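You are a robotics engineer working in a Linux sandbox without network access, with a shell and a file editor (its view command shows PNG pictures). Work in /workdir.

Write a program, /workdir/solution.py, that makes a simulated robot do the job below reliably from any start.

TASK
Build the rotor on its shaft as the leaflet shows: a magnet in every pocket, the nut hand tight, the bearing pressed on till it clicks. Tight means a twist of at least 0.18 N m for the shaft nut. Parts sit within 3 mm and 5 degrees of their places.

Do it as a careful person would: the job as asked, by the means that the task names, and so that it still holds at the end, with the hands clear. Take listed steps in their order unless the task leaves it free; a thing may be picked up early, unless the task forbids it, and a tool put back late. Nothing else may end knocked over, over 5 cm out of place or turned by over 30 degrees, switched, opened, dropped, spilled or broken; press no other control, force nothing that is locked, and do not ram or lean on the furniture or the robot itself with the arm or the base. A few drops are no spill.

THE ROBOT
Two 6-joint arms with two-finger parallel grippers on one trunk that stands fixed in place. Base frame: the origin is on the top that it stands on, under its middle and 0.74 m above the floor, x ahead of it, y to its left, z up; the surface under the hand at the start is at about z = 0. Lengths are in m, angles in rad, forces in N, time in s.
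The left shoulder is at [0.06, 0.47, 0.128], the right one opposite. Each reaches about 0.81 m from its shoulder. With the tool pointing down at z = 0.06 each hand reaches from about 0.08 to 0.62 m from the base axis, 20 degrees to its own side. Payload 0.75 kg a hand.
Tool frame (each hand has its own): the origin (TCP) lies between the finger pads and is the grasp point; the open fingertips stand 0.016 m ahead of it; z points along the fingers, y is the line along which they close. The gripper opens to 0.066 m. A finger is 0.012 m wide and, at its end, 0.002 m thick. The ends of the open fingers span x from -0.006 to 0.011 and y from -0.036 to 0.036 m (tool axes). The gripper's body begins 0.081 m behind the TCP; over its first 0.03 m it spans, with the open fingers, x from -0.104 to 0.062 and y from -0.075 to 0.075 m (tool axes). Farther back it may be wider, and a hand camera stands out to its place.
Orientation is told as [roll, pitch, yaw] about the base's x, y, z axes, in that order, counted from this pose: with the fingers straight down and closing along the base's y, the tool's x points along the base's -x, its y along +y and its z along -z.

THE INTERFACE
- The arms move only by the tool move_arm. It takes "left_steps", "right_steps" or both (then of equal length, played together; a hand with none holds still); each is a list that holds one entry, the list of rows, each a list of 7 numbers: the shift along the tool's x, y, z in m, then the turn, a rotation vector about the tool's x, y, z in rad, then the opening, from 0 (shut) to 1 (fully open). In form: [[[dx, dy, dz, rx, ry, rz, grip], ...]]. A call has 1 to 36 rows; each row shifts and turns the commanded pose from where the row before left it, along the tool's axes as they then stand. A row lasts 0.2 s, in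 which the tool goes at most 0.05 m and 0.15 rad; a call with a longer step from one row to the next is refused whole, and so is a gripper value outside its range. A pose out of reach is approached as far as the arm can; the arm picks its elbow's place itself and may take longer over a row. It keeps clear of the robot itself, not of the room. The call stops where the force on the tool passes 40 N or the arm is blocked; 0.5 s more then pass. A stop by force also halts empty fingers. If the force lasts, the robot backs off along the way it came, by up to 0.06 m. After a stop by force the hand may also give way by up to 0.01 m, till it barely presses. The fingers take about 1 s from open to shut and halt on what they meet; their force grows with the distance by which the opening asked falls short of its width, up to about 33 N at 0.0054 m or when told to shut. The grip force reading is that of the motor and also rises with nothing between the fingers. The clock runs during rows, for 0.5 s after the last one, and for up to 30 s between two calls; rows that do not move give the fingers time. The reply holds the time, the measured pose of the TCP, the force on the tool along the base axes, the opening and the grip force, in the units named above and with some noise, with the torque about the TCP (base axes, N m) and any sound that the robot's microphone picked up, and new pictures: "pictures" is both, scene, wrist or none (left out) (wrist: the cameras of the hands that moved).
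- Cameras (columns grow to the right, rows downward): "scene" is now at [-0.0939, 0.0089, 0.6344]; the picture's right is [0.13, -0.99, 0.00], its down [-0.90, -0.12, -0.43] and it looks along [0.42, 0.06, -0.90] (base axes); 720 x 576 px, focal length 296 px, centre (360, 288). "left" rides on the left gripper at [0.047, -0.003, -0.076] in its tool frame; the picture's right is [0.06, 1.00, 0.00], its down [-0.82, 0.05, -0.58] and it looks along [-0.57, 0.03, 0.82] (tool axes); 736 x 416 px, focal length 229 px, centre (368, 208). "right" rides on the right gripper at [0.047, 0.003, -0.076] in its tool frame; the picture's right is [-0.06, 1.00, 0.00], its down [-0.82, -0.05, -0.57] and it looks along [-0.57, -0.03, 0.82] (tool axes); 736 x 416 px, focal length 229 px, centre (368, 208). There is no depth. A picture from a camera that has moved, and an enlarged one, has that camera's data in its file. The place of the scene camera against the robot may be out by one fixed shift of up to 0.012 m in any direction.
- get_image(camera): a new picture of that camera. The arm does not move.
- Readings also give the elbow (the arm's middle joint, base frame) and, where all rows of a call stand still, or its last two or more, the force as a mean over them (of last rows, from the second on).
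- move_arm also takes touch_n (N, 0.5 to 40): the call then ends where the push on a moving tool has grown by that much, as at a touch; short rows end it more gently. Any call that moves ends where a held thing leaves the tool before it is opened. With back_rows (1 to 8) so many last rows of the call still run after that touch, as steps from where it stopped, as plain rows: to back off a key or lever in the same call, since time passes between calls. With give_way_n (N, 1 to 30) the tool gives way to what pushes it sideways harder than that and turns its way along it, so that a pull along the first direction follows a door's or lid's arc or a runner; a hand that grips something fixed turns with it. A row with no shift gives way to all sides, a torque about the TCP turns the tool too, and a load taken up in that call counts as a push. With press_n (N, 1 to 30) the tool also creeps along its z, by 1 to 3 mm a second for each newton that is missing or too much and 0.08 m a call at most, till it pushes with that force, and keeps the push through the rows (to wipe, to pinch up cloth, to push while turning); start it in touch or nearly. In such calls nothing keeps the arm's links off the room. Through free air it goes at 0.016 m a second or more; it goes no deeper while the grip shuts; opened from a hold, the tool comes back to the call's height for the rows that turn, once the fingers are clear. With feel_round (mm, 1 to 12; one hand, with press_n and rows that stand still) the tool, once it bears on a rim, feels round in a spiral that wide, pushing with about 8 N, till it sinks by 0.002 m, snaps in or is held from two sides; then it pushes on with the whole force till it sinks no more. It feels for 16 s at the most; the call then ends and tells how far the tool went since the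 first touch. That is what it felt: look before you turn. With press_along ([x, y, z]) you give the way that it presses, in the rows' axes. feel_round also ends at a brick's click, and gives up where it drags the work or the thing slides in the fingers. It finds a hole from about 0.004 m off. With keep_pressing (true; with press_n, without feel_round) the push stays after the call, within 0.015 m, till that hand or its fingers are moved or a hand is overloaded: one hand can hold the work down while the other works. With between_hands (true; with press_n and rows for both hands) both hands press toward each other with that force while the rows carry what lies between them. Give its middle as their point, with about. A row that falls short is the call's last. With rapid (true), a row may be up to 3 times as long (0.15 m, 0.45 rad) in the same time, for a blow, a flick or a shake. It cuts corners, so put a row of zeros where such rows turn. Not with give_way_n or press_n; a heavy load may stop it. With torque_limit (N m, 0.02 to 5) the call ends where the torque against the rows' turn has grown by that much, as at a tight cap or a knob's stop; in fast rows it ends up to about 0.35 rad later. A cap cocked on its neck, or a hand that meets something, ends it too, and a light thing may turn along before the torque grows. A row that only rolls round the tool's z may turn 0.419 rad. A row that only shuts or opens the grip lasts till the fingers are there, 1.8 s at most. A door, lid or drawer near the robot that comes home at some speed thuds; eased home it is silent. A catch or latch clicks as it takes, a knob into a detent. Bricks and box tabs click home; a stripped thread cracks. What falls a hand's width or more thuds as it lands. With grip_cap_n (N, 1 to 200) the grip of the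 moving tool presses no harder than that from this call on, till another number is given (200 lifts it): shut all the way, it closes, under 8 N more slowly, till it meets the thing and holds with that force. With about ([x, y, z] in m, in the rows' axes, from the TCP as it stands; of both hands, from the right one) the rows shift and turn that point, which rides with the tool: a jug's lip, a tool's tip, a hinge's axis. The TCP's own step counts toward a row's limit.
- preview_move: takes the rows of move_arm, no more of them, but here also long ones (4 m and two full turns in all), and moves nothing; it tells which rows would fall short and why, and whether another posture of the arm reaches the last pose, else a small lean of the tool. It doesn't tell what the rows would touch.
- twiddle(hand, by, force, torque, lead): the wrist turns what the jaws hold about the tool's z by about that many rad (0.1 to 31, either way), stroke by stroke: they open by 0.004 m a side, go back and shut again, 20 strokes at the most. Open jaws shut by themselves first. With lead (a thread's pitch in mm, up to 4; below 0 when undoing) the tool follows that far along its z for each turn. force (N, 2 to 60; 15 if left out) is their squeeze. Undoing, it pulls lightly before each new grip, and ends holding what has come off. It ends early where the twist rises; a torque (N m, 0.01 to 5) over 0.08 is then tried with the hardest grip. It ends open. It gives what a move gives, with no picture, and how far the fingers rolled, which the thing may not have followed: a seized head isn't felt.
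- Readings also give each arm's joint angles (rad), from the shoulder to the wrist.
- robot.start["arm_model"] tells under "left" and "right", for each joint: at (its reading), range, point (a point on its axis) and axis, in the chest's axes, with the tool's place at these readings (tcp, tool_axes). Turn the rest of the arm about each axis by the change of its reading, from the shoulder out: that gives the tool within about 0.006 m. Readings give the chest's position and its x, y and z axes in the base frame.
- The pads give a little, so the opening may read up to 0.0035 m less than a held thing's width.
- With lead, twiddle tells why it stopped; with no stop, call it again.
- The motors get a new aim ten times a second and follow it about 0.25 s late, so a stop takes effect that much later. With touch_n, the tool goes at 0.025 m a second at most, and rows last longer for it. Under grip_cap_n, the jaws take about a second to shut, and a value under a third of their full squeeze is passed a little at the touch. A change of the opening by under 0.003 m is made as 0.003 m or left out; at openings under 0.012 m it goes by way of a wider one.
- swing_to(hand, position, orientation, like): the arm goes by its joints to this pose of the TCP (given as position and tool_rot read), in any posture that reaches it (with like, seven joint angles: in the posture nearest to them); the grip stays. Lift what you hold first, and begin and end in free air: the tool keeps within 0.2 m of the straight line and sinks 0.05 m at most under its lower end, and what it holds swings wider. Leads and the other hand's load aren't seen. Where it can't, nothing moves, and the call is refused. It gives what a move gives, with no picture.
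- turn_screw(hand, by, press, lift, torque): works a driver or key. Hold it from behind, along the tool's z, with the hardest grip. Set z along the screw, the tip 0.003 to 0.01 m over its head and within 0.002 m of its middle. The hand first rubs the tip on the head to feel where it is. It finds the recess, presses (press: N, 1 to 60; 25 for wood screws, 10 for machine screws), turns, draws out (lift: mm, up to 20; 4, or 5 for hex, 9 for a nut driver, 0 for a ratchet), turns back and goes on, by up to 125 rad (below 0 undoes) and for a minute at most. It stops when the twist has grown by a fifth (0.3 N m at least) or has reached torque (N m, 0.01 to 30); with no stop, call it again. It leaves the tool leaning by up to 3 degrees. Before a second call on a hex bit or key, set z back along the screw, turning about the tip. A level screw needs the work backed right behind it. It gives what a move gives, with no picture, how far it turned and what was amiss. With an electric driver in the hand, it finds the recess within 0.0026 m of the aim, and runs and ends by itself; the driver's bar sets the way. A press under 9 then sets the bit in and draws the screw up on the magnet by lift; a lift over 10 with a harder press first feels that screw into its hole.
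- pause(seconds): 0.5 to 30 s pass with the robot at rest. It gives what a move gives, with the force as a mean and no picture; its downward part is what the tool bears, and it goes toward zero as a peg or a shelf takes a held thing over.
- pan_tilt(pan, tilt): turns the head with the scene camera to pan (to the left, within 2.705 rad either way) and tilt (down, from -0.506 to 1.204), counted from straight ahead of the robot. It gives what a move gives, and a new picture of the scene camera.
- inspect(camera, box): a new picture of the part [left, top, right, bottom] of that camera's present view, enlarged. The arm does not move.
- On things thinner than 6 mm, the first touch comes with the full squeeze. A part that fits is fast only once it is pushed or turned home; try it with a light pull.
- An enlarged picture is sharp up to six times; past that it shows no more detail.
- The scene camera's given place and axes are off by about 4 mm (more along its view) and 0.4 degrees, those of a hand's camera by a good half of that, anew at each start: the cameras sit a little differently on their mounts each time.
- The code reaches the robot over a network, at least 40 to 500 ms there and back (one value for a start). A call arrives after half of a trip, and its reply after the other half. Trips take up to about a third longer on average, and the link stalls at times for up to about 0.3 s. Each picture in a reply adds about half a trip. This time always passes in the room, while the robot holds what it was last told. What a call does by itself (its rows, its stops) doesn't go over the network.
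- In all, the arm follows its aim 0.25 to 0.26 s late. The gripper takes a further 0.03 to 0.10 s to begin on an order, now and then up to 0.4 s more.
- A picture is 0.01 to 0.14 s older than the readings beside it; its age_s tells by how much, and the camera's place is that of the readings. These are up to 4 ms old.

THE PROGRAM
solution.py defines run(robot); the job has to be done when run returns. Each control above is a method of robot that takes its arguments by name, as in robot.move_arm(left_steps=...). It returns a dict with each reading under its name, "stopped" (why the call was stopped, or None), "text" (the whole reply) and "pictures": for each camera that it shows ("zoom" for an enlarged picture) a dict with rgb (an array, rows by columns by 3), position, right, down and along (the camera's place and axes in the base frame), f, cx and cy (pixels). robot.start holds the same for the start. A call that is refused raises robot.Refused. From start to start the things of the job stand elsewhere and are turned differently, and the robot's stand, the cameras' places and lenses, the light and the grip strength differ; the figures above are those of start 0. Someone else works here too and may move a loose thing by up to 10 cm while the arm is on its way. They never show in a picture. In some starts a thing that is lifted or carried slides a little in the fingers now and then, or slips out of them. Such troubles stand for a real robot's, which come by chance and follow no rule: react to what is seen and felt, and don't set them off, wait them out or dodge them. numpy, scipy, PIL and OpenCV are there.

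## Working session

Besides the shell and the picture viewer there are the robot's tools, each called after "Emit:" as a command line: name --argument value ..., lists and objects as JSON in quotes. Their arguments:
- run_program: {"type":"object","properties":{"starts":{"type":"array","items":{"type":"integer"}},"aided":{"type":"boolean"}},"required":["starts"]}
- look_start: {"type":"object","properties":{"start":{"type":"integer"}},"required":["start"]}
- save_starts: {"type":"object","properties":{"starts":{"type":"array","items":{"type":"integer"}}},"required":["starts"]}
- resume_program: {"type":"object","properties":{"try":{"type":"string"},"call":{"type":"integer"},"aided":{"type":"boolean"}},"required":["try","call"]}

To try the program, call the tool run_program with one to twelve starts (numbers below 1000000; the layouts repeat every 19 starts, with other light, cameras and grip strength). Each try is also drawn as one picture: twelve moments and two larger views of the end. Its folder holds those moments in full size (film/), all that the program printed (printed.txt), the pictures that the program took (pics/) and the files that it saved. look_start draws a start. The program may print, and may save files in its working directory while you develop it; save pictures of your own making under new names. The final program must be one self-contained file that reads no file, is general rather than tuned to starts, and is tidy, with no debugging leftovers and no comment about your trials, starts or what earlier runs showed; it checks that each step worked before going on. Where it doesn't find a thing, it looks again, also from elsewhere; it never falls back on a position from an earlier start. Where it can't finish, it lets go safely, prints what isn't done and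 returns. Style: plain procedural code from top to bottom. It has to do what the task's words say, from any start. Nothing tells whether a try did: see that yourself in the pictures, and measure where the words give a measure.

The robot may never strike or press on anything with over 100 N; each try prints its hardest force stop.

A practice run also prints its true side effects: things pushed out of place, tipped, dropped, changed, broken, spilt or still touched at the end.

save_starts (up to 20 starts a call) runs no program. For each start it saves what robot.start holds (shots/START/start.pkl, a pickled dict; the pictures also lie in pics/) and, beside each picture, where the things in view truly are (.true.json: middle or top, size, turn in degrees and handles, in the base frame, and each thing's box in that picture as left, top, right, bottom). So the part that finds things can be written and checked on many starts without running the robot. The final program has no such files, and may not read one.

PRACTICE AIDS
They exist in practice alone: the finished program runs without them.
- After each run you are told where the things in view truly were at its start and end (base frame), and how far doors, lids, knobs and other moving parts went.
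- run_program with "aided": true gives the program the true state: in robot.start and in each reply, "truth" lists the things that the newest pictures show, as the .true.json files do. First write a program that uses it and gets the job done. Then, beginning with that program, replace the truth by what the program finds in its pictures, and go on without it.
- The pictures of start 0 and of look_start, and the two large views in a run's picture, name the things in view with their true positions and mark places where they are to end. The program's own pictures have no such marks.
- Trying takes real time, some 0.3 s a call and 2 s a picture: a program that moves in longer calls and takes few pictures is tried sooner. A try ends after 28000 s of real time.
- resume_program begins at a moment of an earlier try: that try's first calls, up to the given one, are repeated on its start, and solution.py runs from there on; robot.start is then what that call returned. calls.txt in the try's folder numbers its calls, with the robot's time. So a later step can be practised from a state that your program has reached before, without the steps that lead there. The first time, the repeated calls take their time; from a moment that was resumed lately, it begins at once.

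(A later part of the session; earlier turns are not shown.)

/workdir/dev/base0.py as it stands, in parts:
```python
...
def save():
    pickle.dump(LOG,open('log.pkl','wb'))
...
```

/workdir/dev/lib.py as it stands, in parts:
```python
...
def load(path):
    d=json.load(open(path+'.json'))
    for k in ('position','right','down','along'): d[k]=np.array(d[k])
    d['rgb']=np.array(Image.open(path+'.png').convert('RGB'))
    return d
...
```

```bash
cd /workdir; cat dev/p5_look.py dev/p6_plan.py
```

```text
# ---------------------------------------------------------------- looking at the table


def scene_view(robot):
    """The table as one enlarged picture, put together from tiles."""
    whole = robot.get_image(camera="scene")["pictures"]["scene"]
    camera, size = camera_pose(whole), np.array(whole["rgb"].shape[1::-1])
    tile, pixels = size // 3, project(make_view(whole, camera), CELLS[:, None] + grid(CELL / 2, CELL / 2)).reshape(-1, 2)
    low, high = (np.clip(end, 0, size).astype(int) for end in (pixels.min(0) - 10, pixels.max(0)))
    rgb = cv2.resize(whole["rgb"], None, fx=3, fy=3, interpolation=cv2.INTER_CUBIC)
    for u in range(low[0], high[0], tile[0]):
        for v in range(low[1], high[1], tile[1]):
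            corner = np.minimum((u, v), size - tile)
            zoom = robot.inspect(camera="scene", box=[*map(int, corner), *map(int, corner + tile)])["pictures"]["zoom"]
            rgb[3 * corner[1]:3 * (corner + tile)[1], 3 * corner[0]:3 * (corner + tile)[0]] = cv2.resize(zoom["rgb"], tuple(3 * tile))
    return make_view(dict(rgb=rgb, f=3 * whole["f"], cx=3 * whole["cx"], cy=3 * whole["cy"]), camera)


def hide_sheets(view):
    """Hides the leaflet, whose drawings look like the parts, and other paper.
    Gives, for each sheet, the points of the table that it covers."""
    points = grid(0.7, 0.004) + (0.3, 0, 0)
    side = int(np.sqrt(len(points)))
    colours = sample(view.image, project(view, points).reshape(side, side, 2))
    against_table = colours / np.median(colours.reshape(-1, 3)[norm(points - (0.15, 0, 0)) < 0.25], 0)
    warmth = against_table[..., 0] / against_table[..., 2]
    white = (against_table[..., 0] > 1.12) & (warmth > 1.1) & (warmth < 1.3) | (colours.min(-1) > 240)
    white &= ((points[:, 0] > 0) & (points[:, 0] < 0.75) & (np.abs(points[:, 1]) < 0.6)).reshape(side, side)
    count, labels, stats, _ = cv2.connectedComponentsWithStats(white.astype(np.uint8))
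    sheets = [points[labels.ravel() == k] for k in range(1, count) if stats[k, cv2.CC_STAT_AREA] > 500]
    for sheet in sheets:
        hide(view, sheet)
    return sheets


def coloured_like(view, part, T):
    """Discs and tray are yellow, the other things are not."""
    pixels = project(view, apply(T, ring(0.6 * part.radius / MM, min(part.height / MM, 12), 24)[:, :3]))
    red, _, blue = sample(view.image, pixels[None])[0].T
    return (np.median(red / blue) > 1.2) == (part is A_DISC or part is A_TRAY)


def find_in_scene(view, part, count=1):
    """The places of so many parts of a kind, or of fewer if they aren't all seen."""
    pixel = np.clip(part.radius / 14, 1.8 * MM, 4 * MM)
    found = locate(view, part, CELLS + part.rests[0] * UP, CELL / 2, pixel, count + 5)
    return [T for share, T in found if share > 0.55 and coloured_like(view, part, T)][:count]


def hand_view(arm, centre=None, radius=None):
    """The hand camera's picture, or the enlarged part of it that shows a ball round the centre."""
    camera, lens = arm.tool @ arm.mount, arm.robot.start["pictures"][arm.name]
    if centre is None:
        picture = arm.robot.get_image(camera=arm.name)["pictures"][arm.name]
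    else:
        size = np.array(lens["rgb"].shape[1::-1])
        point = apply(inv(camera), centre)
        middle = point[:2] / point[2] * lens["f"] + (lens["cx"], lens["cy"])
        half = size / size[1] * np.clip(1.2 * radius * lens["f"] / point[2], size[1] / 12, size[1] / 2.1)
        middle = np.clip(middle, half, size - half)
        picture = arm.robot.inspect(camera=arm.name, box=[*map(int, middle - half), *map(int, middle + half)])["pictures"]["zoom"]
    view = make_view(picture, camera)
    for solid in finger_solids(arm.gap):
        hide(view, apply(arm.tool, solid))
    return view


# ---------------------------------------------------------------- calibration


def measure_mount(arm):
    """Finds where the hand's camera truly sits, from its view of the fingers."""
    view = make_view(arm.robot.get_image(camera=arm.name)["pictures"][arm.name], arm.mount)
    edges = finger_edges(arm.gap)
    T = best_places(view, [pose()], edges, grid(0.009, 0.001, np.arange(-6, 7) * 0.002), 0.0008)[0]
    T = fit(view, T, edges, (5, 5, 5, 0.1, 0.1, 0.2), (2, 1.5, 1, 0.6, 0.5, 0.4))
    if support(view, T, edges)[0] < 0.8:
        return False
    arm.mount = inv(T) @ arm.mount
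    return True


def sight_stand(view, stand, doubt):
    """The stand's pose as this view has it, if it is within doubt (m) of where it is expected."""
    edges = unshaded(view, stand, STAND_BASE, STAND_SOLIDS)
    shifts = grid(doubt, 0.002, np.linspace(-0.7, 0.7, 9) * doubt)
    T = best_places(view, turned(stand, range(-12, 13, 3)), thinned(edges, 90), shifts, 0.002)[0]
    T = fit(view, T, edges, (10, 10, 10, 5, 5, 5), (5, 4, 3, 2, 1.5, 1))
    results = []
    for tilt in grid(9 * DEG, 3 * DEG):
        guess = nudged(T, np.r_[0, 0, 0, tilt])
        edges = unshaded(view, guess, STAND, STAND_SOLIDS)
        guess = fit(view, guess, edges, (10, 10, 10, 5, 5, 5), (4, 2.5, 1.5, 1, 0.6))
        results.append((*support(view, guess, edges), guess))
    share, seen, T = max(results, key=lambda entry: entry[0])
    return T if share > 0.72 and seen > 80 else None


def solve_offsets(arm, stand, sights):
    """Sets the joints' offsets so that all sights (joints, the stand in the tool's frame) agree."""
    def misses(x):
        arm.offsets, arm.shift = x[:6], x[6:]
        middle = pose((0, 0, 0.06))
        rows = [difference(true_pose(arm, joints) @ seen @ middle, stand @ middle) for joints, seen in sights]
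        return np.r_[np.ravel(np.array(rows) / np.repeat([0.4 * MM, 0.2 * DEG], 3)), x[:6] / (3 * DEG), x[6:] / (8 * MM, 8 * MM, 2 * MM)]

    misses(least_squares(misses, np.r_[arm.offsets, arm.shift], x_scale=0.01, loss="soft_l1").x)
    arm.tool = true_pose(arm, arm.joints)


def calibrate(arm, stand):
    """Looks at the stand from several sides to learn how the arm's readings are off. Gives the views."""
    towards_arm = arm.points[1, :2] - stand[:2, 3]
    beyond_reach = max(0, norm(towards_arm) - 0.55)
    sights, views, mounted = [], [], measure_mount(arm)
    for distance, height, side in [(0.06, 0.2, 0), (0.1, 0.17, 40), (0.11, 0.16, -20), (0.17, 0.11, 10), (0.09, 0.19, 20), (0.14, 0.14, -10)]:
        azimuth = np.arctan2(towards_arm[1], towards_arm[0]) - np.sign(towards_arm[1]) * side * DEG
        move(arm, hand_pose(stand[:3, 3] + rz(azimuth) @ (distance + beyond_reach, 0, height), azimuth + np.pi), rest=3)
        mounted = mounted or measure_mount(arm)
        view = hand_view(arm, stand[:3, 3] + 0.05 * UP, 0.08 if sights else 0.13)
        T = sight_stand(view, stand, 0.016 if sights else 0.05)
        if mounted and T is not None:
            sights.append((arm.joints, inv(arm.tool) @ T))
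            view.camera = stand @ inv(T) @ view.camera
            views.append(view)
            solve_offsets(arm, stand, sights)
        if len(sights) == 4:
            break
    if len(sights) < 2:
        raise Trouble("the %s hand's camera does not find the shaft's stand" % arm.name)
    return views


def face_key(stand, views):
    """The stand's pose, turned so that its x points to the key: the dark stripe on the shaft."""
    heights = np.linspace(55, 80, 12)
    shades = []
    for T in turned(stand, (0, 90, 180, 270)):
        seen = []
        for view in views:
            stripe, middle = (project(view, apply(T, cuboid([r], [0], heights))) for r in (8.6, 0))
            if unit(view.camera[:2, 3] - T[:2, 3]) @ T[:2, 0] > 0.15 and in_sight(view, stripe).all():
                seen.append(np.median(sample(view.image, stripe[None])) / np.percentile(sample(view.image, np.array([stripe, middle])), 90))
        shades.append(np.mean(seen) if seen else 0.8)
    return turned(stand, [90 * np.argmin(shades)])[0]


# ---------------------------------------------------------------- choosing hand and grasp


def filled(xs, ys, zs):
    return cuboid(*(np.linspace(low, high, int((high - low) / 10) + 2) for low, high in (xs, ys)), zs)


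BODY = np.vstack([filled((-35, 35), (-75, 75), (-75, -112)), filled((30, 65), (-12, 12), (-72, -100)),
                  filled((-110, -30), (-24, 24), (-100, -150))])
POLE = np.vstack([cylinder(62, 0, 0), cylinder(62, 500, 500) - (0.175, 0, 0)])


def obstacles(job, but=None):
    """The planes that bound each solid on the table. Left out: the rotor, or the part at that pose."""
    solids = [POLE, apply(job.stand, cuboid((-55, 55), (-55, 55), (0, 16))), apply(job.tray, cuboid((-44, 44), (-90, 90), (0, 13)))]
    solids += [cylinder(85, 0, 200) + arm.points[0] * (1, 1, 0) for arm in job.arms]
    solids += [np.vstack([sheet, sheet + (0.07, 0, 0.27)]) for sheet in job.sheets]
    if but is not job.stand:
        solids += [apply(job.stand, cylinder(*size)) for size in ((28, 0, 88), (15, 0, 110), (7, 0, 123))]
    for part in LOOSE:
        shape = cylinder(part.radius / MM, 0, part.height / MM)
        solids += [apply(P, shape) for P in job.lying[part.name] if P is not but]
    return [ConvexHull(points).equations for points in solids]


def clearance(solids, points):
    return min((points @ planes[:, :3].T + planes[:, 3]).max(1).min() for planes in solids)


def room(arm, T, gap, solids):
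    """How far the tool at this pose is from the nearest limit: a solid, the arm's reach, the last joint's end."""
    corners = np.array(finger_solids(gap)).reshape(2, -1, 4, 3)
    fingers = np.linspace(corners[:, :-1], corners[:, 1:], 4).reshape(-1, 3)
    spare_roll = arm.limits[5, 1] - abs(roll(arm, T) - arm.offsets[5]) - 4 * DEG
    return min(clearance(solids, apply(T, BODY)), 3 * clearance(solids, apply(T, fingers)), spare_reach(arm, T), 0.1 * spare_roll)


def open_for(part):
    return min(part.width + 0.012, FULL_GAP)


def grasp_pose(part, P, turn):
    """The tool's pose to hold the part that is at P, turned so far about the part's axis."""
    return P @ pose(axes=rz(turn)) @ hand_pose((part.pad, 0, part.tips + TIPS), 0)


def grasp_turns(part):
    return np.arange(0, 360, part.period if part is A_NUT or part is A_MAGNET else 10) * DEG


def rooms(job, arm, part, P, rise, but):
    """The room at P and on the way up from there, for each of the part's grasps."""
    solids = obstacles(job, but)
    tools = [grasp_pose(part, P, turn) for turn in grasp_turns(part)]
    return np.array([min(room(arm, T, open_for(part), solids), spare_reach(arm, shifted(T, rise * UP))) for T in tools])


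def rooms_to_take(job, arm, part, P):
    return rooms(job, arm, part, P, 0.025, P)


def rooms_to_mount(job, arm, part, seat):
    rise = 0.04 if part is A_MAGNET else A_STAND.height + 0.006 - seat[2, 3]
    return rooms(job, arm, part, seat, rise, job.stand)


def merit(room_left):
    """More room is better, but beyond 25 mm hardly so."""
    return np.minimum(room_left, 0.025 + 0.05 * (room_left - 0.025))
```

```bash
cd /workdir; cat dev/f4.py dev/debug.py dev/show.py dev/lib.py
```

```text
def see_keyway(view, part, T):
    options = turned(T, np.arange(0, 360, part.period or 3))
    shares = []
    for P in options:
        offset, contrast, _, pixel = measure(view, P, part.keyway, 0.8 * MM)
        shares.append(np.sum(np.sqrt(contrast) * np.exp(-(offset / (0.5*MM)) ** 2)) / len(part.keyway))
    log('keyway', np.sort(shares)[::-1][:12])
    T = options[np.argmax(shares)]
    edges = np.vstack([part.outline, part.keyway])
    T = fit(view, T, edges, (1, 1, 1, 0.3, 0.3, 5), (1, 0.6, 0.5, 0.4))
    support(view,T,edges)
    return T

def see_lying(arm, part, P, half=0.02):
    view = hand_view(arm, P[:3,3] + part.height/2*UP, max(part.radius,part.height/2) + half)
    share, T = locate(view, part, [np.r_[P[:2, 3], z] for z in part.rests], half, max(0.001, part.radius / 25))[0]
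    if part.keyway is not None: T = see_keyway(view, part, T)
    log('lying',part.name,share,xyh(T))
    return T

def see_held(arm, part, held):
    P = arm.tool @ held
    view = hand_view(arm, apply(P,(0,0,part.height/2)), max(part.radius,part.height/2) + 0.008)
    edges = part.outline if part.keyway is None else np.vstack([part.outline, part.keyway])
    T = fit(view, P, edges, (3, 3, 3, 3, 3, 3))
    log('held',part.name,'%.2f %d'%support(view,T,edges),difference(inv(arm.tool)@T,held)/U,'at',xyh(T))
    return inv(arm.tool) @ T

def state(arm,tag,T=None):
    r=arm.reply
    log(tag,'z %.1f'%(arm.tool[2,3]/MM),None if T is None else difference(arm.tool,T)/U,'F',r.get(arm.name+'_mean force'),'gap',arm.gap,r[arm.name+'_gripper_force'])

def use(job,arm):
    for other in job.arms:
        if other is not arm: park(other)

def pick(job,part,P,seat):
    arm=max(job.arms,key=lambda a:merit(min(rooms_to_take(job,a,part,P).max(),rooms_to_mount(job,a,part,seat).max())))
    use(job,arm)
    arm.opening=open_for(part)
    k=merit(rooms_to_take(job,arm,part,P)).argmax()
    T=grasp_pose(part,P,grasp_turns(part)[k])
    travel(arm,at_height(T,0.075))
    Q=see_lying(arm,part,P,0.02 if part is not A_MAGNET else 0.008)
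    job.lying[part.name]=[x for x in job.lying[part.name] if x is not P]
    a=rooms_to_take(job,arm,part,Q); b=rooms_to_mount(job,arm,part,seat)
    k=merit(np.minimum(a,b) if part.keyway is not None else a).argmax()
    log('rooms',arm.name,a[k]/MM,b[k]/MM)
    T=grasp_pose(part,Q,grasp_turns(part)[k])
    move(arm,at_height(T,0.075))
    H=shifted(T,(part.height-part.tips+0.005)*UP)
    move(arm,H,0.01); settle(arm,H,(1,2,1))
    Q2=see_lying(arm,part,Q,0.005)
    if part.period and part.keyway is None: Q2=min(turned(Q2,np.arange(0,360,part.period)),key=lambda X:abs(wrap(heading(X)-heading(Q))))
    T=grasp_pose(part,Q2,grasp_turns(part)[k])
    move(arm,T,0.004); state(arm,'down',T); settle(arm,T,(0.8,0.8,1)); state(arm,'settled',T)
    held=inv(arm.tool)@Q2
    set_opening(arm,0); state(arm,'shut',T)
    held=see_held(arm,part,held)
    move(arm,shifted(T,0.03*UP),0.006); state(arm,'lifted',shifted(T,0.03*UP))
    held=see_held(arm,part,held)
    return arm,held

def onto(job,arm,part,held,seat):
    at=lambda z:at_height(seat,z*MM)@inv(held)
    travel(arm,at(135)); settle(arm,at(132),(1,2,1)); state(arm,'above',at(132))
    held=see_held(arm,part,held)
    hand_view(arm)
    move(arm,at(104),0.005); settle(arm,at(104),(0.5,1.5,0.7)); state(arm,'104',at(104))
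    held=see_held(arm,part,held)
    for z in [95,85,75,60,seat[2,3]/MM-3]:
        if z<seat[2,3]/MM-3.1: continue
        move(arm,at(z),0.003,learn=False,rest=3); state(arm,'z%d'%z,at(z))
    held=see_held(arm,part,held)
    set_opening(arm,open_for(part)); state(arm,'open',at(seat[2,3]/MM))
    move(arm,at_height(arm.tool,0.15),0.01)
    see_held(arm,part,inv(arm.tool)@seat)

def setup(robot):
    job=SimpleNamespace(robot=robot,arms=[make_arm(robot,n) for n in('left','right')])
    for arm in job.arms: park(arm)
    robot.pan_tilt(pan=0.0,tilt=1.15)
    view=scene_view(robot)
    job.sheets=hide_sheets(view)
    stand=find_in_scene(view,A_STAND)[0]
    stand=pose((*stand[:2,3],0),rz(heading(stand)))
    job.tray=find_in_scene(view,A_TRAY)[0]
    job.lying={p.name:find_in_scene(view,p,2 if p is A_DISC else 1) for p in (A_DISC,A_STACK,A_NUT,A_BEARING)}
    job.lying['magnet']=[job.tray@T for T in TRAY_SLOTS]
    views=[]
    for arm in job.arms[::-1]:
        use(job,arm)
        views+=calibrate(arm,stand)
    job.stand=face_key(stand,views)
    return job

def run(robot):
    job=setup(robot)
    for part,z in ((A_DISC,43.3),(A_STACK,49.3)):
        seat=at_height(job.stand,z*MM)
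        arm,held=pick(job,part,job.lying[part.name][0],seat)
        onto(job,arm,part,held,seat)
    stack=job.stand@pose((0,0,0.0493))
    for k in range(3):
        seat=stack@pose(axes=rz((30+60*k)*DEG))@pose((0.02074,0,0),rz(np.pi))
        arm,held=pick(job,A_MAGNET,job.lying['magnet'][0],seat)
        if (held[:3,:3]@[1,0,0])[0]>0: held=held@pose(axes=rz(np.pi))
        at=lambda z:at_height(seat,z*MM)@inv(held)
        travel(arm,at(100)); move(arm,at(87),0.005); settle(arm,at(85),(1,1,1))
        held=see_held(arm,A_MAGNET,held)
        see_held(arm,A_STACK,inv(arm.tool)@stack)
        settle(arm,at(84),(0.4,1,0.7)); state(arm,'above',at(84))
        for z in (79,74,70):
            move(arm,at(z),0.002,learn=False,rest=3); state(arm,'z%d'%z,at(z))
        held=see_held(arm,A_MAGNET,held)
        set_opening(arm,0.025)
        move(arm,at_height(arm.tool,0.13),0.01)
        see_held(arm,A_STACK,inv(arm.tool)@stack)

# ================================================================ DEBUG
import pickle, time, functools
from PIL import Image
np.set_printoptions(precision=2, suppress=True, linewidth=220)
U = np.repeat([MM, DEG], 3)
DBG = SimpleNamespace(log=open('log.txt', 'w'), n=0, robot=None, views=[], t=0.0, p=0)
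def log(*a):
    print('[%3d %5.0fs]' % (DBG.n, DBG.t), *a, file=DBG.log); DBG.log.flush()
def xyh(T):
    return None if T is None else np.r_[T[:3, 3] / MM, heading(T) / DEG, lean(T) / DEG].round(1)
class Spy:
    def __init__(s, robot):
        s._r = robot; s.start = robot.start; s.Refused = robot.Refused
    def __getattr__(s, name):
        f = getattr(s._r, name)
        def g(**kw):
            DBG.n += 1
            r = f(**kw)
            if name in ('inspect', 'get_image', 'pan_tilt') or r.get('pictures'):
                META.setdefault('pics', {})[DBG.n] = DBG.p; DBG.p += len(r['pictures'])
            DBG.t = r.get('time_s', DBG.t); DBG.truth = r.get('truth', getattr(DBG, 'truth', None))
            extra = [l for l in r.get('text', '').split('\n') if not l.startswith(('time_s', 'left_', 'right_', 'chest', 'head', 'stops so far', 'truth', 'left joints', 'right joints'))]
            if name not in ('inspect', 'get_image') and (extra or r.get('stopped')): log('   >>', name, r.get('stopped'), extra)
            return r
        return g
def wrapped(name):
    def deco(w):
        f = globals()[name]
        globals()[name] = functools.wraps(f)(lambda *a, **k: w(f, *a, **k))
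    return deco
@wrapped('make_view')
def _(f, picture, camera):
    v = f(picture, camera); v.n = DBG.n; v.pic = {k: picture[k] for k in ('f', 'cx', 'cy')}; v.items = []; v.arm = None
    DBG.views.append(v)
    if len(DBG.views) > 3: flush(DBG.views.pop(0))
    return v
@wrapped('hand_view')
def _(f, arm, *a, **k):
    v = f(arm, *a, **k); v.arm = dict(tool=arm.tool.copy(), gap=arm.gap, mount=arm.mount.copy(), name=arm.name); return v
@wrapped('support')
def _(f, view, T, edges):
    r = f(view, T, edges)
    if hasattr(view, 'items'): view.items.append((r, T, edges))
    return r
META = {}
def flush(v):
    best = {}
    for r, T, e in v.items:
        key = (len(e) // 30, tuple(np.round(T[:2, 3] / 0.03)))
        if key not in best or r[0] > best[key][0][0]: best[key] = (r, T, e)
    items = sorted(best.values(), key=lambda x: -x[0][0])[:12]
    META[v.n] = dict(camera=v.camera, pic=v.pic, arm=v.arm, items=[(r, T, e.astype(np.float32)) for r, T, e in items])
    if v.image.shape[1] > 1000: Image.fromarray(np.clip(v.image ** 2 / 255, 0, 255).astype(np.uint8)).save('scene_%03d.jpg' % v.n, quality=95)
@wrapped('find_in_scene')
def _(f, view, part, *a, **k):
    t = time.process_time(); r = f(view, part, *a, **k); log('scene', part.name, [xyh(T) for T in r], '%.1fs' % (time.process_time() - t)); return r
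@wrapped('locate')
def _(f, view, part, *a, **k):
    r = f(view, part, *a, **k); log('  locate', part.name, ['%.2f %s' % (s, xyh(T)[:4]) for s, T in r[:4]]); return r
@wrapped('solve_offsets')
def _(f, arm, stand, sights):
    before = difference(true_pose(arm, sights[-1][0]) @ sights[-1][1], stand) / U
    f(arm, stand, sights); log('calib', arm.name, 'miss', before, 'offsets', arm.offsets / DEG, arm.shift / MM)
@wrapped('face_key')
def _(f, stand, views):
    r = f(stand, views); log('stand', xyh(r)); return r
@wrapped('run')
def _(f, robot):
    try:
        f(Spy(robot))
    finally:
        for v in DBG.views: flush(v)
        pickle.dump(META, open('meta.pkl', 'wb'))
# usage: show.py run n1 n2 ... (call numbers) [-c cols] [-s scale] [-r raw]
exec(open('/workdir/dev/lib.py').read())
import argparse
ap=argparse.ArgumentParser();ap.add_argument('run');ap.add_argument('ns',nargs='*',type=int);ap.add_argument('-c',type=int,default=3);ap.add_argument('-s',type=float,default=0.7);ap.add_argument('-r',action='store_true');ap.add_argument('-o',default='/workdir/tmp/m.png');ap.add_argument('-k',type=int,default=3)
a=ap.parse_args()
run=a.run if a.run.startswith('runs') else 'runs/'+a.run
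M=pickle.load(open(run+'/meta.pkl','rb'))
files=sorted(f for f in glob.glob(run+'/pics/*.png') if not f.split('/')[-1].startswith('000'))
P=M.get('pics',{})
ims=[]
for n in a.ns:
    m=M[n]
    f=run+'/scene_%03d.jpg'%n
    if not glob.glob(f): f=files[P[n]]
    rgb=np.array(Image.open(f).convert('RGB'))
    v=make_view(dict(rgb=rgb,**m['pic']),m['camera'])
    im=draw(v,[] if a.r else [(T,e.astype(float)) for r,T,e in m['items'][:a.k]])
    cv2.putText(im,'%d '%n+' '.join('%.2f'%r[0] for r,T,e in m['items'][:a.k]),(5,22),0,0.7,(255,255,0),2)
    ims.append(cv2.resize(im,(int(736*a.s),int(416*a.s)) if im.shape[1]<1000 else (int(720*a.s*2),int(576*a.s*2)),interpolation=cv2.INTER_AREA))
while len(ims)%a.c: ims.append(ims[-1]*0)
Image.fromarray(np.vstack([np.hstack(ims[k:k+a.c]) for k in range(0,len(ims),a.c)])).save(a.o)
import sys, pickle, glob, json, time
from PIL import Image
for _f in ('p1_geom','p2_models','p3_vision','dbg'):
    exec(open('/workdir/dev/%s.py'%_f).read())
np.set_printoptions(precision=2, suppress=True, linewidth=200)
def load(path):
    d=json.load(open(path+'.json'))
    for k in ('position','right','down','along'): d[k]=np.array(d[k])
    d['rgb']=np.array(Image.open(path+'.png').convert('RGB'))
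    return d
def tool_pose(r,h):
    return pose(r[h+'_position'],Rotation.from_euler('xyz',r[h+'_tool_rot']).as_matrix()@FINGERS_DOWN)
def sweep(run):
    L=pickle.load(open(run+'/log.pkl','rb'))
    files=sorted(f[:-4] for f in glob.glob(run+'/pics/*.png') if not f.split('/')[-1].startswith('000'))
    out=[];k=0;last=None
    for t,r,p in L:
        if 'left_position' in r: last=r
        for c in p:
            out.append((t,c,files[k],last,r));k+=1
    return out
```

```bash
cd /workdir; tail -n 75 runs/011_start3/log.txt | cut -c1-220; ls runs/011_start3 runs/011_start3/pics | head -30; python3 dev/show.py 011_start3 110 113 118 120 126 127 159 160 195 -c 3 -s 0.85
```

```text
[ 73   119s] settled z 28.3 [ 0.44  0.07  0.15 -0.16 -0.07  0.08] F [0.41, -0.37, 0.86] gap 0.066 0.1
[ 74   120s] shut z 27.4 [ 0.44  0.18 -0.78 -0.08  0.03  0.08] F [0.07, 0.0, 1.88] gap 0.0536 33.1
[ 75   120s] held stack 0.98 183 [ 0.32  0.31 -1.11 -0.06 -0.03 -0.01] at [ 291.7  177.     0.  -126.     0.3]
[ 76   122s] lifted z 52.5 [-0.68  0.82 -5.64  0.66  0.77 -0.17] F [0.2, 0.02, -5.2] gap 0.0536 32.9
[ 77   122s] held stack 0.97 184 [ 0.05 -0.07 -0.03  0.12  0.06  0.13] at [ 290.2  178.1   25.2 -126.4    1.4]
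[ 85   134s] above z 158.6 [ 0.14  0.12 -0.76  0.05  0.08  0.15] F [0.94, -3.23, -3.75] gap 0.0536 33.0
[ 86   134s] held stack 0.96 184 [ 0.01  0.09  0.01 -0.34  0.05 -0.13] at [ 205.7    1.8  131.2 -179.8    0.3]
[ 95   145s] 104 z 132.0 [0.36 0.29 0.69 0.1  0.03 0.03] F [0.04, -0.51, -3.5] gap 0.0536 33.3
[ 96   145s] held stack 0.97 184 [ 0.02  0.04 -0.02 -0.06 -0.02  0.06] at [206.    2.  104.7 179.9   0.1]
[ 97   147s] z95 z 124.9 [ 0.77 -0.47  2.61 -0.34 -0.16  0.16] F [-0.62, 2.96, 3.04] gap 0.0536 32.9
[ 98   149s] z85 z 113.7 [ 0.46 -0.1   1.44 -0.04 -0.05  0.17] F [0.16, 0.67, -1.72] gap 0.0536 32.9
[ 99   151s] z75 z 103.7 [ 0.46  0.38  1.44 -0.1  -0.02  0.23] F [0.45, 0.61, -1.98] gap 0.0536 33.0
[100   153s] z60 z 88.6 [0.55 0.54 1.25 0.18 0.18 0.4 ] F [-0.03, 2.85, 0.02] gap 0.0536 32.9
[101   155s] z46 z 76.6 [ 0.5   0.68  3.05  0.38 -0.03  0.22] F [-1.18, 4.4, 4.25] gap 0.0536 33.1
[102   155s] held stack 0.74 182 [ 0.15 -0.03 -0.23  0.07 -0.54  0.1 ] at [ 206.3    2.5   49.6 -179.9    0.8]
[103   157s] open z 75.9 [ 1.62 -2.13 -0.44 -0.08  0.2  -0.16] F [0.23, -0.13, 1.76] gap 0.0656 0.2
[105   160s] held stack 0.87 208 [-0.31 -0.63 -0.    0.27  0.38  0.11] at [205.7   2.4  49.3 179.8   0.5]
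[110   173s]   locate magnet ['0.76 [ 176.4 -138.5    5.6   -0.3]', '0.32 [ 184.3 -132.    -0.1   92. ]', '0.25 [ 187.6 -147.     4.1   81.5]']
[110   173s] lying magnet 0.7555555555555555 [ 176.4 -138.5    5.6   -0.3    0.1]
[110   173s] rooms right 24.847089577321288 86.25540317265035
[113   175s]   locate magnet ['0.67 [ 176.3 -138.7    5.5   -3.3]']
[113   175s] lying magnet 0.6666666666666666 [ 176.3 -138.7    5.5   -3.3    0.1]
[114   178s] down z 35.7 [ 0.01  1.   -0.1   0.39 -0.14 -0.03] F [0.21, 0.45, 1.23] gap 0.029 0.0
[116   180s] settled z 35.9 [-0.08  0.09  0.12  0.11 -0.01 -0.2 ] F [-0.03, -1.14, -0.25] gap 0.029 0.1
[117   182s] shut z 36.0 [ 0.21  0.29  0.22  0.11 -0.01 -0.2 ] F [-0.6, -1.23, -0.21] gap 0.016 32.5
[118   182s] held magnet 0.60 43 [-2.84  0.38  1.15  1.05 -3.6  -2.61] at [ 179.4 -138.3    4.5   -0.7    3.7]
[119   184s] lifted z 65.4 [ 0.6   0.61 -0.45  0.21 -0.05 -0.19] F [-0.11, 0.12, -1.91] gap 0.016 33.4
[120   184s] held magnet 1.00 44 [ 2.8  -0.33 -0.96 -0.03  2.41  0.23] at [ 177.  -138.1   34.8   -0.9    1.5]
[126   192s] held magnet 0.87 45 [ 0.39 -0.01 -0.66 -0.34  1.53 -0.29] at [187.   -8.8  85.9  30.1   1.4]
[127   192s] held stack 0.50 108 [ 0.95  0.26 -0.73  0.3   0.64  0.24] at [204.7   1.5  50.1 179.7   0.7]
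[132   198s] above z 113.5 [ 0.27 -0.2  -0.51 -0.17 -0.03 -0.16] F [-0.44, 0.11, 1.69] gap 0.016 33.1
[133   200s] z79 z 112.8 [-0.63  0.2   3.85  0.29 -0.05 -0.04] F [-1.16, -1.16, 7.0] gap 0.016 32.4
[134   202s] z74 z 104.8 [-0.24 -0.18  0.85  0.13 -0.13 -0.14] F [-1.2, -1.49, 0.57] gap 0.016 32.9
[135   204s] z70 z 101.9 [-0.65  0.33  1.92  0.37  0.05 -0.24] F [-0.66, -0.73, 1.53] gap 0.016 32.9
[136   204s] held magnet 0.75 44 [-0.21  0.12 -0.73 -0.1  -0.85  0.51] at [187.2  -7.9  72.6  29.2   1.1]
[139   207s] held stack 0.75 151 [ 0.65 -0.19 -0.92  0.26  0.98  0.54] at [205.2   1.2  50.2 179.4   1. ]
[143   216s]   locate magnet ['0.79 [ 234.  -138.4    5.2   -0.1]', '0.20 [ 242.7 -137.8    3.5   -0.1]', '0.11 [ 237.5 -146.9    0.    66.3]']
[143   216s] lying magnet 0.7888888888888889 [ 234.  -138.4    5.2   -0.1    0.1]
[143   216s] rooms right 23.908819391794204 90.17247196740607
[147   225s]   locate magnet ['0.63 [ 232.2 -138.5    8.    -0.2]']
[147   225s] lying magnet 0.6333333333333333 [ 232.2 -138.5    8.    -0.2    0.1]
[148   228s] down z 38.4 [0.17 0.29 0.03 0.2  0.   0.27] F [0.22, 0.26, 1.25] gap 0.0288 0.0
[148   228s] settled z 38.4 [0.17 0.29 0.03 0.2  0.   0.27] F [0.22, 0.26, 1.25] gap 0.0288 0.0
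[149   229s] shut z 36.9 [-0.22  0.18 -1.45 -0.15  0.05  0.15] F [0.36, -0.6, 1.7] gap 0.0158 32.8
[150   229s] held magnet 0.68 38 [-2.76  0.25  0.02  0.01 -4.72 -0.18] at [ 234.6 -138.5    6.5   -0.1    4.6]
[151   231s] lifted z 66.2 [-0.92 -1.5  -2.1  -0.33  0.02 -0.01] F [0.1, 0.54, -1.85] gap 0.0158 33.0
[152   231s] held magnet 0.92 48 [ 3.44  0.22  1.77 -0.24  6.08 -0.02] at [ 230.5 -140.1   34.1   -0.3    1.5]
[159   242s] held magnet 0.92 51 [ 0.86  0.34  1.11 -1.52  4.08 -0.21] at [205.4 -19.8  83.4  90.2   4.5]
[160   242s] held stack 0.46 98 [ 0.53  0.32 -0.1  -0.31  1.32  0.4 ] at [205.4   1.2  49.4 179.6   1.4]
[165   248s] above z 117.4 [-0.24  0.22 -0.16  0.12  0.02 -0.05] F [0.44, 1.34, -0.21] gap 0.0158 33.1
[166   250s] z79 z 114.9 [-0.35 -0.27  2.34  0.12  0.03  0.01] F [-0.35, -0.65, 5.57] gap 0.0158 33.3
[167   252s] z74 z 114.8 [-0.05  0.54  7.19  0.63 -0.2   0.22] F [-0.48, -2.71, 12.9] gap 0.0158 33.3
[168   254s] z70 z 114.5 [ 0.13  1.96 10.93  1.32 -0.37  0.26] F [-1.03, -2.5, 15.72] gap 0.016 32.8
[169   254s] held magnet 0.92 49 [ 1.58  0.65 -4.39 -0.99 -1.56 -0.01] at [205.2 -18.4  85.   90.4   2.9]
[170   257s]    >> move_arm None ['heard: thud']
[172   258s] held stack 0.81 161 [ 0.36  0.28 -1.56 -0.01  0.81  0.46] at [205.3   1.2  50.8 179.5   0.8]
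[176   265s]   locate magnet ['0.79 [ 178.  -188.3    5.4   -0.6]', '0.24 [ 170.1 -196.4   -0.1   97.1]', '0.14 [ 186.6 -192.2    0.1  119.9]']
[176   265s] lying magnet 0.7888888888888889 [ 178.  -188.3    5.4   -0.6    0.1]
[176   265s] rooms right 24.75867196413992 78.365743090415
[179   273s]   locate magnet ['0.76 [ 176.2 -188.8    4.9    0. ]']
[179   273s] lying magnet 0.7555555555555555 [ 176.2 -188.8    4.9    0.     0.1]
[180   276s] down z 33.6 [ 0.    0.63 -1.59 -0.33  0.24 -0.12] F [0.48, 0.2, 1.36] gap 0.0288 0.0
[182   278s] settled z 35.0 [ 0.    0.13 -0.21  0.07  0.07 -0.23] F [0.4, 1.11, -0.74] gap 0.0288 0.0
[183   279s] shut z 35.0 [ 0.01  0.03 -0.21  0.07 -0.04  0.12] F [0.39, 0.95, -0.06] gap 0.0158 32.8
[184   279s] held magnet 0.64 39 [-3.43 -0.23  0.03  0.41 -4.16  0.45] at [ 179.7 -189.1    4.9   -0.1    4.2]
[185   282s] lifted z 65.1 [-0.27 -0.48 -0.15  0.05 -0.08 -0.05] F [0.09, 0.06, -1.73] gap 0.0158 32.4
[186   282s] held magnet 1.00 42 [ 3.06  0.29 -0.73 -0.05  3.01 -0.02] at [ 176.3 -189.4   35.7   -0.2    1.3]
[195   297s] held magnet 1.00 45 [ 0.46  0.24  1.03 -0.66 -0.24  0.08] at [223.6  -9.6  84.1 149.7   1. ]
[196   297s] held stack 0.43 102 [ 0.21  0.25 -0.83  0.11  0.42  1.22] at [205.7   1.4  50.1 178.7   0.5]
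[204   306s] above z 115.6 [ 1.15  1.08  1.27  0.6  -0.22 -0.08] F [-0.04, -0.04, 0.8] gap 0.0158 32.5
[205   308s] z79 z 114.7 [ 1.26  1.39  5.36  0.62 -0.3  -0.19] F [0.02, 0.26, 10.59] gap 0.0158 32.9
[206   311s] z74 z 114.4 [ 1.55  1.8  10.12  1.22 -0.52 -0.29] F [-0.48, -2.17, 16.22] gap 0.0158 33.2
[207   314s] z70 z 114.3 [ 1.56  1.91 14.    1.47 -0.65 -0.06] F [-0.57, -3.89, 17.17] gap 0.0158 33.2
[208   314s] held magnet 1.00 45 [-0.16 -0.2   0.24  0.42  0.05 -0.42] at [225.5  -5.7  83.8 150.3   2. ]
[211   318s] held stack 0.62 148 [ 0.04  0.06 -1.13  0.13  0.47  0.91] at [205.6   1.6  50.4 179.    0.5]
runs/011_start3:
calls.txt
film
film.png
log.txt
meta.pkl
pics
printed.txt
scene_008.jpg
solution.py

runs/011_start3/pics:
000_left.json
000_left.png
000_right.json
000_right.png
000_scene.json
000_scene.png
004_scene.json
004_scene.png
005_scene.json
005_scene.png
006_zoom.json
006_zoom.png
007_zoom.json
007_zoom.png
008_zoom.json
008_zoom.png
009_zoom.json
009_zoom.png
```

View /workdir/tmp/m.png

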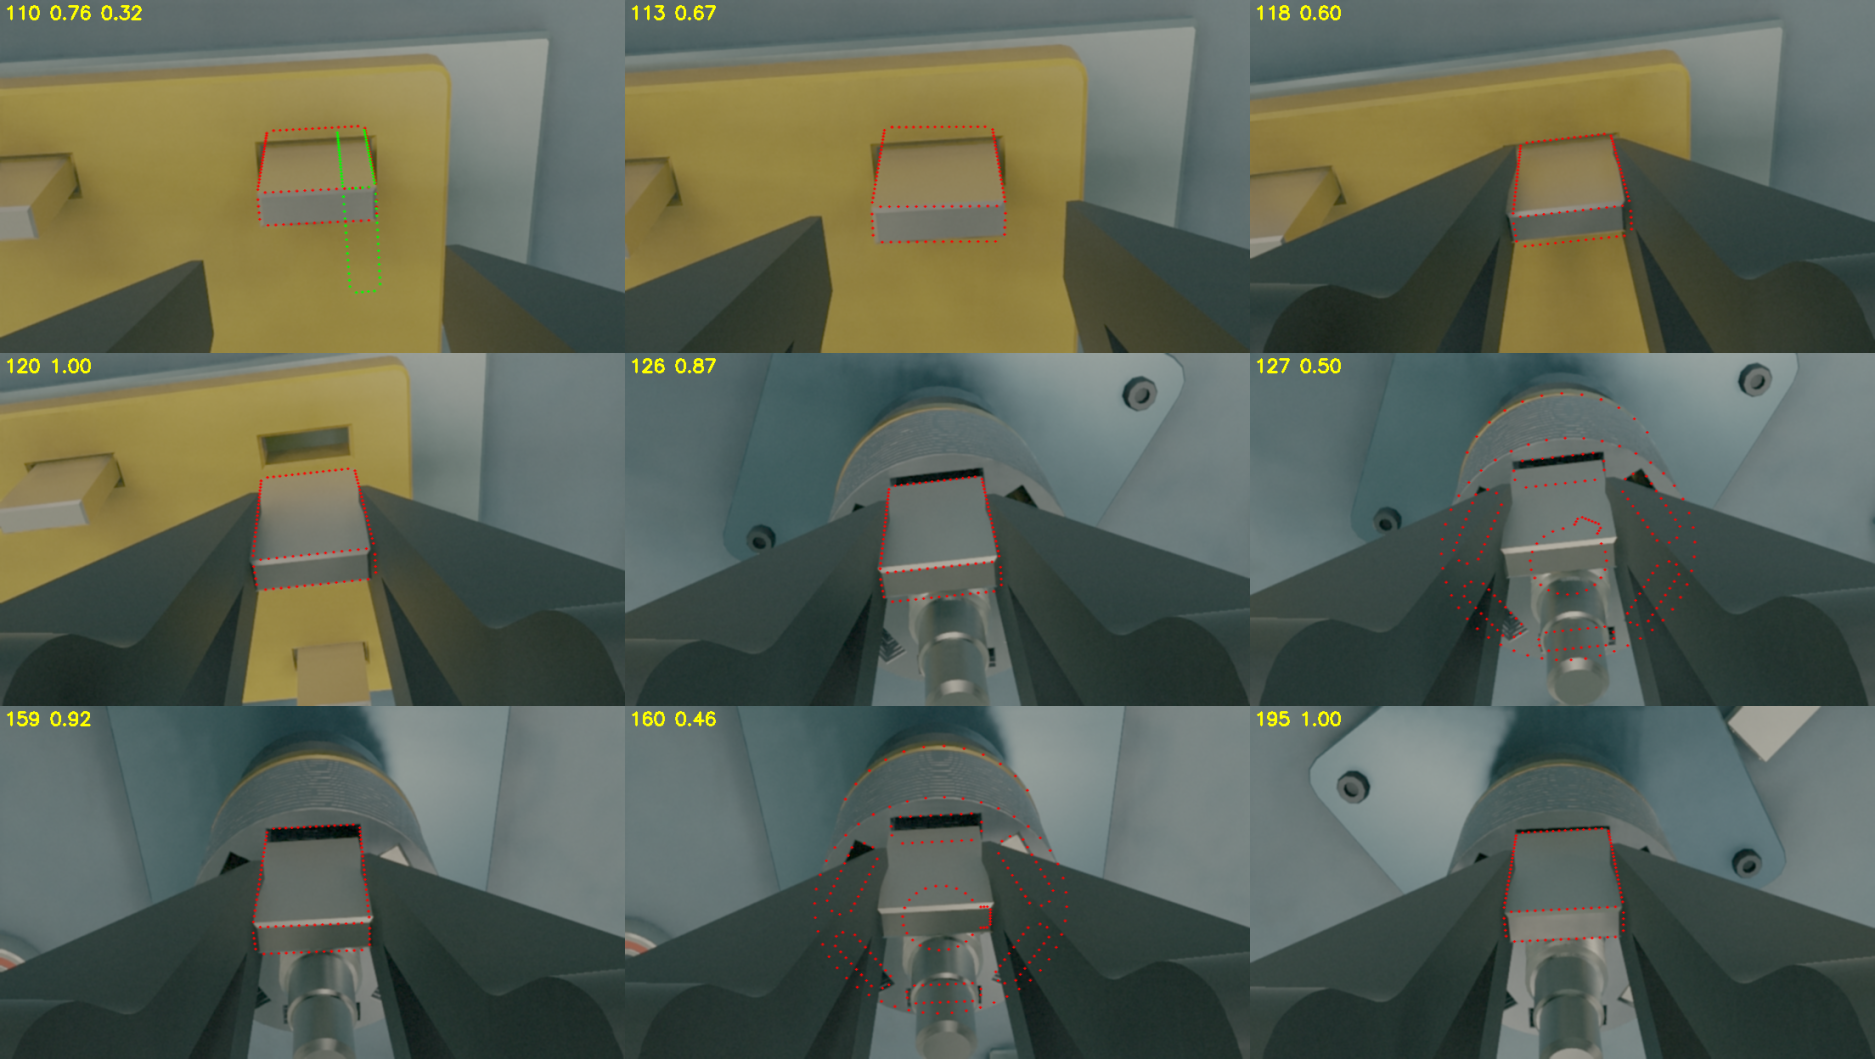

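```bash
cd /workdir; head -5 runs/011_start3/calls.txt | cut -c1-160; sed -n 103,108p runs/011_start3/calls.txt | cut -c1-160; ls tmp | head -50; ls runs/002_start0/pics | grep png | head -30; python3 - <<E
import pickle
s=pickle.load(open('shots/0/start.pkl','rb'))
print(s['arm_model']['right']['range'])
E
python3 -c "
import json;d=json.load(open('/workdir/shots/0/pics/000_scene.true.json'));print(json.dumps(d)[:2500])"
```

```text
1 3.0 s move_arm
2 5.8 s move_arm
3 6.9 s pan_tilt
4 7.0 s get_image
5 7.2 s inspect
103 156.9 s move_arm
104 159.5 s move_arm
105 159.6 s inspect
106 160.8 s move_arm
107 167.6 s move_arm
108 170.4 s move_arm
C.npy
a.py
ba.py
ba1.py
ba2.py
ba3.py
ba4.py
ba5.py
bearing.png
cam.py
cams.pkl
disc.png
fleft.png
fright.png
kin.py
m.png
m2.png
mont.py
nut.png
o0.txt
o16.txt
o3.txt
ov.py
ov0.png
ov12.png
ov18.png
ov6.png
stack.png
sw_0.pkl
sw_16.pkl
sw_3.pkl
t1.py
t2.py
t3.py
t4.py
t5.py
t6.py
t7.py
000_left.png
000_right.png
000_scene.png
001_zoom.png
002_zoom.png
003_zoom.png
004_zoom.png
005_zoom.png
006_zoom.png
007_zoom.png
008_zoom.png
009_zoom.png
[[-3.05433, 3.05433], [-1.81514, 1.22173], [0.0, 0.0], [0.03491, 3.10669], [-3.05433, 3.05433], [-1.8326, 2.19911], [-3.05433, 3.05433]]
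{"time_s": 0.0, "things": [{"name": "lamination stack", "centre": [0.351, 0.041, 0.016], "size": [0.054, 0.054, 0.032], "yaw": 68.0, "tilt": 0, "foot_top_z": [0.0, 0.032], "box": [362, 223, 384, 248]}, {"name": "brass end disc", "centre": [0.215, 0.142, 0.017], "size": [0.054, 0.054, 0.006], "yaw": -120.0, "tilt": 0, "foot_top_z": [0.014, 0.02], "box": [311, 267, 334, 289]}, {"name": "brass end disc", "centre": [0.215, 0.238, 0.017], "size": [0.054, 0.054, 0.006], "yaw": -40.0, "tilt": 0, "foot_top_z": [0.014, 0.02], "box": [270, 262, 294, 283]}, {"name": "magnet blank", "centre": [0.222, -0.14, 0.02], "size": [0.017, 0.005, 0.032], "yaw": -90.0, "tilt": 0, "foot_top_z": [0.004, 0.036], "box": [440, 285, 450, 293]}, {"name": "magnet blank", "centre": [0.222, -0.19, 0.02], "size": [0.017, 0.005, 0.032], "yaw": -90.0, "tilt": 0, "foot_top_z": [0.004, 0.036], "box": [462, 288, 473, 295]}, {"name": "magnet blank", "centre": [0.222, -0.24, 0.02], "size": [0.017, 0.005, 0.032], "yaw": -90.0, "tilt": 0, "foot_top_z": [0.004, 0.036], "box": [484, 291, 496, 298]}, {"name": "magnet blank", "centre": [0.278, -0.14, 0.02], "size": [0.017, 0.005, 0.032], "yaw": -90.0, "tilt": 0, "foot_top_z": [0.004, 0.036], "box": [440, 264, 450, 272]}, {"name": "magnet blank", "centre": [0.278, -0.19, 0.02], "size": [0.017, 0.005, 0.032], "yaw": -90.0, "tilt": 0, "foot_top_z": [0.004, 0.036], "box": [461, 267, 472, 274]}, {"name": "magnet blank", "centre": [0.278, -0.24, 0.02], "size": [0.017, 0.005, 0.032], "yaw": -90.0, "tilt": 0, "foot_top_z": [0.004, 0.036], "box": [483, 269, 494, 277]}, {"name": "shaft nut", "centre": [0.348, -0.096, 0.005], "size": [0.028, 0.024, 0.009], "yaw": 174.0, "tilt": 0, "foot_top_z": [0.0, 0.009], "box": [421, 240, 431, 250]}, {"name": "rotor bearing", "centre": [0.109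, -0.245, 0.005], "size": [0.032, 0.032, 0.01], "yaw": -10.0, "tilt": 0, "foot_top_z": [0.0, 0.01], "box": [483, 338, 500, 354]}, {"name": "clipboard", "centre": [0.515, 0.46, 0.009], "size": [0.228, 0.32, 0.018], "yaw": -95.0, "tilt": 0, "foot_top_z": [0.0, 0.018], "box": [172, 132, 284, 226]}, {"name": "rotor leaflet", "centre": [0.521, 0.073, 0.133], "size": [0.42, 0.193, 0.265], "yaw": -95.0, "tilt": 0, "foot_top_z": [0.0, 0.265], "box": [281, 62, 479, 228]}]}
```

```bash
cd /workdir; python3 - <<E
from PIL import Image
ims=[Image.open('runs/002_start0/pics/%03d_zoom.png'%k).convert('RGB').resize((360,288)) for k in range(1,10)]
W=Image.new('RGB',(360*5,288*2))
for k,i in enumerate(ims): W.paste(i,(360*(k%5),288*(k//5)))
W.save('tmp/m.png')
E
```

```text
(no output)
```

View /workdir/tmp/m.png

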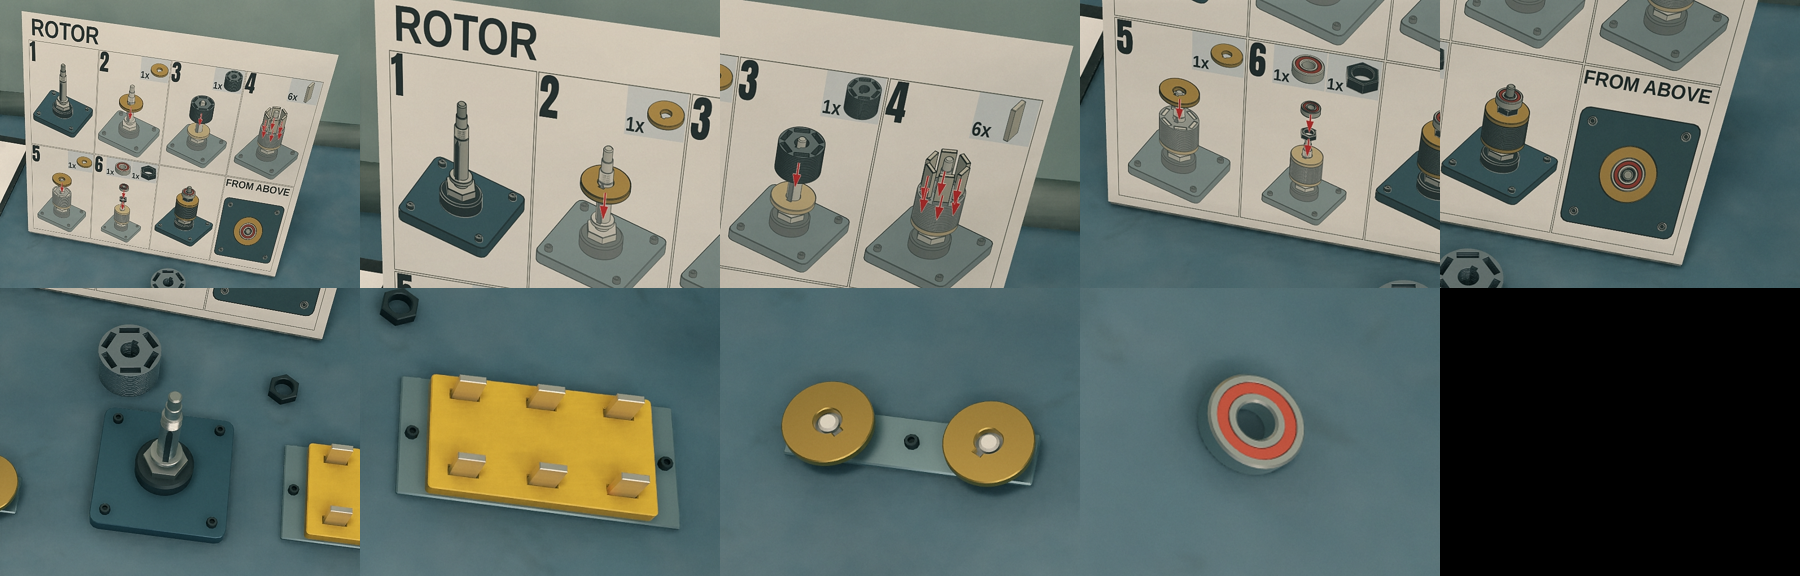

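```bash
cd /workdir; grep -h -A1 keyway runs/011_start3/log.txt runs/010_start3/log.txt | cut -c1-200; grep -n "held disc\|shut z" runs/011_start3/log.txt | head -12 | cut -c1-200; cat dev/dbg.py; cat runs/011_start3/printed.txt | tail -5
```

```text
[ 32    59s] keyway [4.   3.61 2.41 2.35 2.18 1.98 1.88 1.56 1.44 1.44 1.42 1.41]
[ 32    59s] lying disc 1.0 [ 173.7  240.4   13.4 -137.     0.3]
--
[ 36    68s] keyway [4.13 3.27 3.08 2.83 1.88 1.69 1.51 1.47 1.42 1.33 1.28 1.2 ]
[ 36    68s] lying disc 0.8928571428571429 [ 172.5  240.    13.6 -131.2    0.4]
--
[ 69   113s] keyway [8.24 0.27 0.25 0.2  0.07 0.  ]
[ 69   113s] lying stack 0.9795918367346939 [ 291.2  176.9   -0.  -126.     0.1]
--
[ 72   116s] keyway [7.98 0.21 0.19 0.12 0.06 0.04]
[ 72   116s] lying stack 0.9796954314720813 [ 291.3  177.    -0.1 -126.     0.2]
31:[ 39    72s] shut z 29.9 [-0.97  0.69  0.    0.42  0.28 -0.09] F [0.07, -0.89, 1.22] gap 0.053 32.8
32:[ 40    72s] held disc 0.97 60 [ 0.37  0.66 -0.44  0.2   1.21  0.21] at [ 172.3  240.8   14.  -131.4    1.8]
34:[ 42    75s] held disc 0.93 61 [-0.04 -0.    0.06 -0.01  0.15  0.2 ] at [ 170.2  243.3   41.3 -131.6    2.1]
36:[ 47    81s] held disc 0.93 60 [-0.05  0.04  0.05  0.33 -0.11  0.39] at [206.3   2.4 132.2 179.7   0.6]
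38:[ 56    91s] held disc 0.85 60 [ 0.12 -0.05 -0.29 -0.25  0.47 -0.47] at [ 206.     1.7  103.  -179.2    0.4]
44:[ 62   102s] held disc 0.58 60 [ 0.15 -0.1  -0.31 -0.21  1.76  0.12] at [206.2   2.2  44.  179.8   1.7]
46:[ 65   107s] held disc 0.77 70 [-0.53 -0.26  0.52  0.21  2.29 -3.2 ] at [ 205.3    2.2   42.8 -176.9    2.3]
56:[ 74   120s] shut z 27.4 [ 0.44  0.18 -0.78 -0.08  0.03  0.08] F [0.07, 0.0, 1.88] gap 0.0536 33.1
79:[117   182s] shut z 36.0 [ 0.21  0.29  0.22  0.11 -0.01 -0.2 ] F [-0.6, -1.23, -0.21] gap 0.016 32.5
98:[149   229s] shut z 36.9 [-0.22  0.18 -1.45 -0.15  0.05  0.15] F [0.36, -0.6, 1.7] gap 0.0158 32.8
118:[183   279s] shut z 35.0 [ 0.01  0.03 -0.21  0.07 -0.04  0.12] F [0.39, 0.95, -0.06] gap 0.0158 32.8
def draw(view, items, name=None, scale=1):
    from PIL import Image
    im = np.clip(view.image, 0, 255).astype(np.uint8)
    im[view.hidden > 0] = (im[view.hidden > 0] * 0.7 + np.array([0, 0, 50])).astype(np.uint8)
    im = cv2.resize(im, None, fx=scale, fy=scale, interpolation=cv2.INTER_CUBIC)
    for k, (T, edges) in enumerate(items):
        _, px, n, _ = facing_samples(view, T, edges)
        for u, nn in zip(px[in_sight(view, px)], n):
            cv2.circle(im, tuple(int(v) for v in np.round(((u + 0.5) * scale - 0.5) * 16)), 16, [(255, 0, 0), (0, 255, 0), (255, 0, 255), (0, 0, 255)][k % 4], -1, cv2.LINE_AA, 4)
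    if name: Image.fromarray(im).save(name)
    return im
```

```bash
cd /workdir; python3 dev/show.py 011_start3 32 36 47 56 62 65 -c 3 -s 0.85 -k 1
```

```text
(no output)
```

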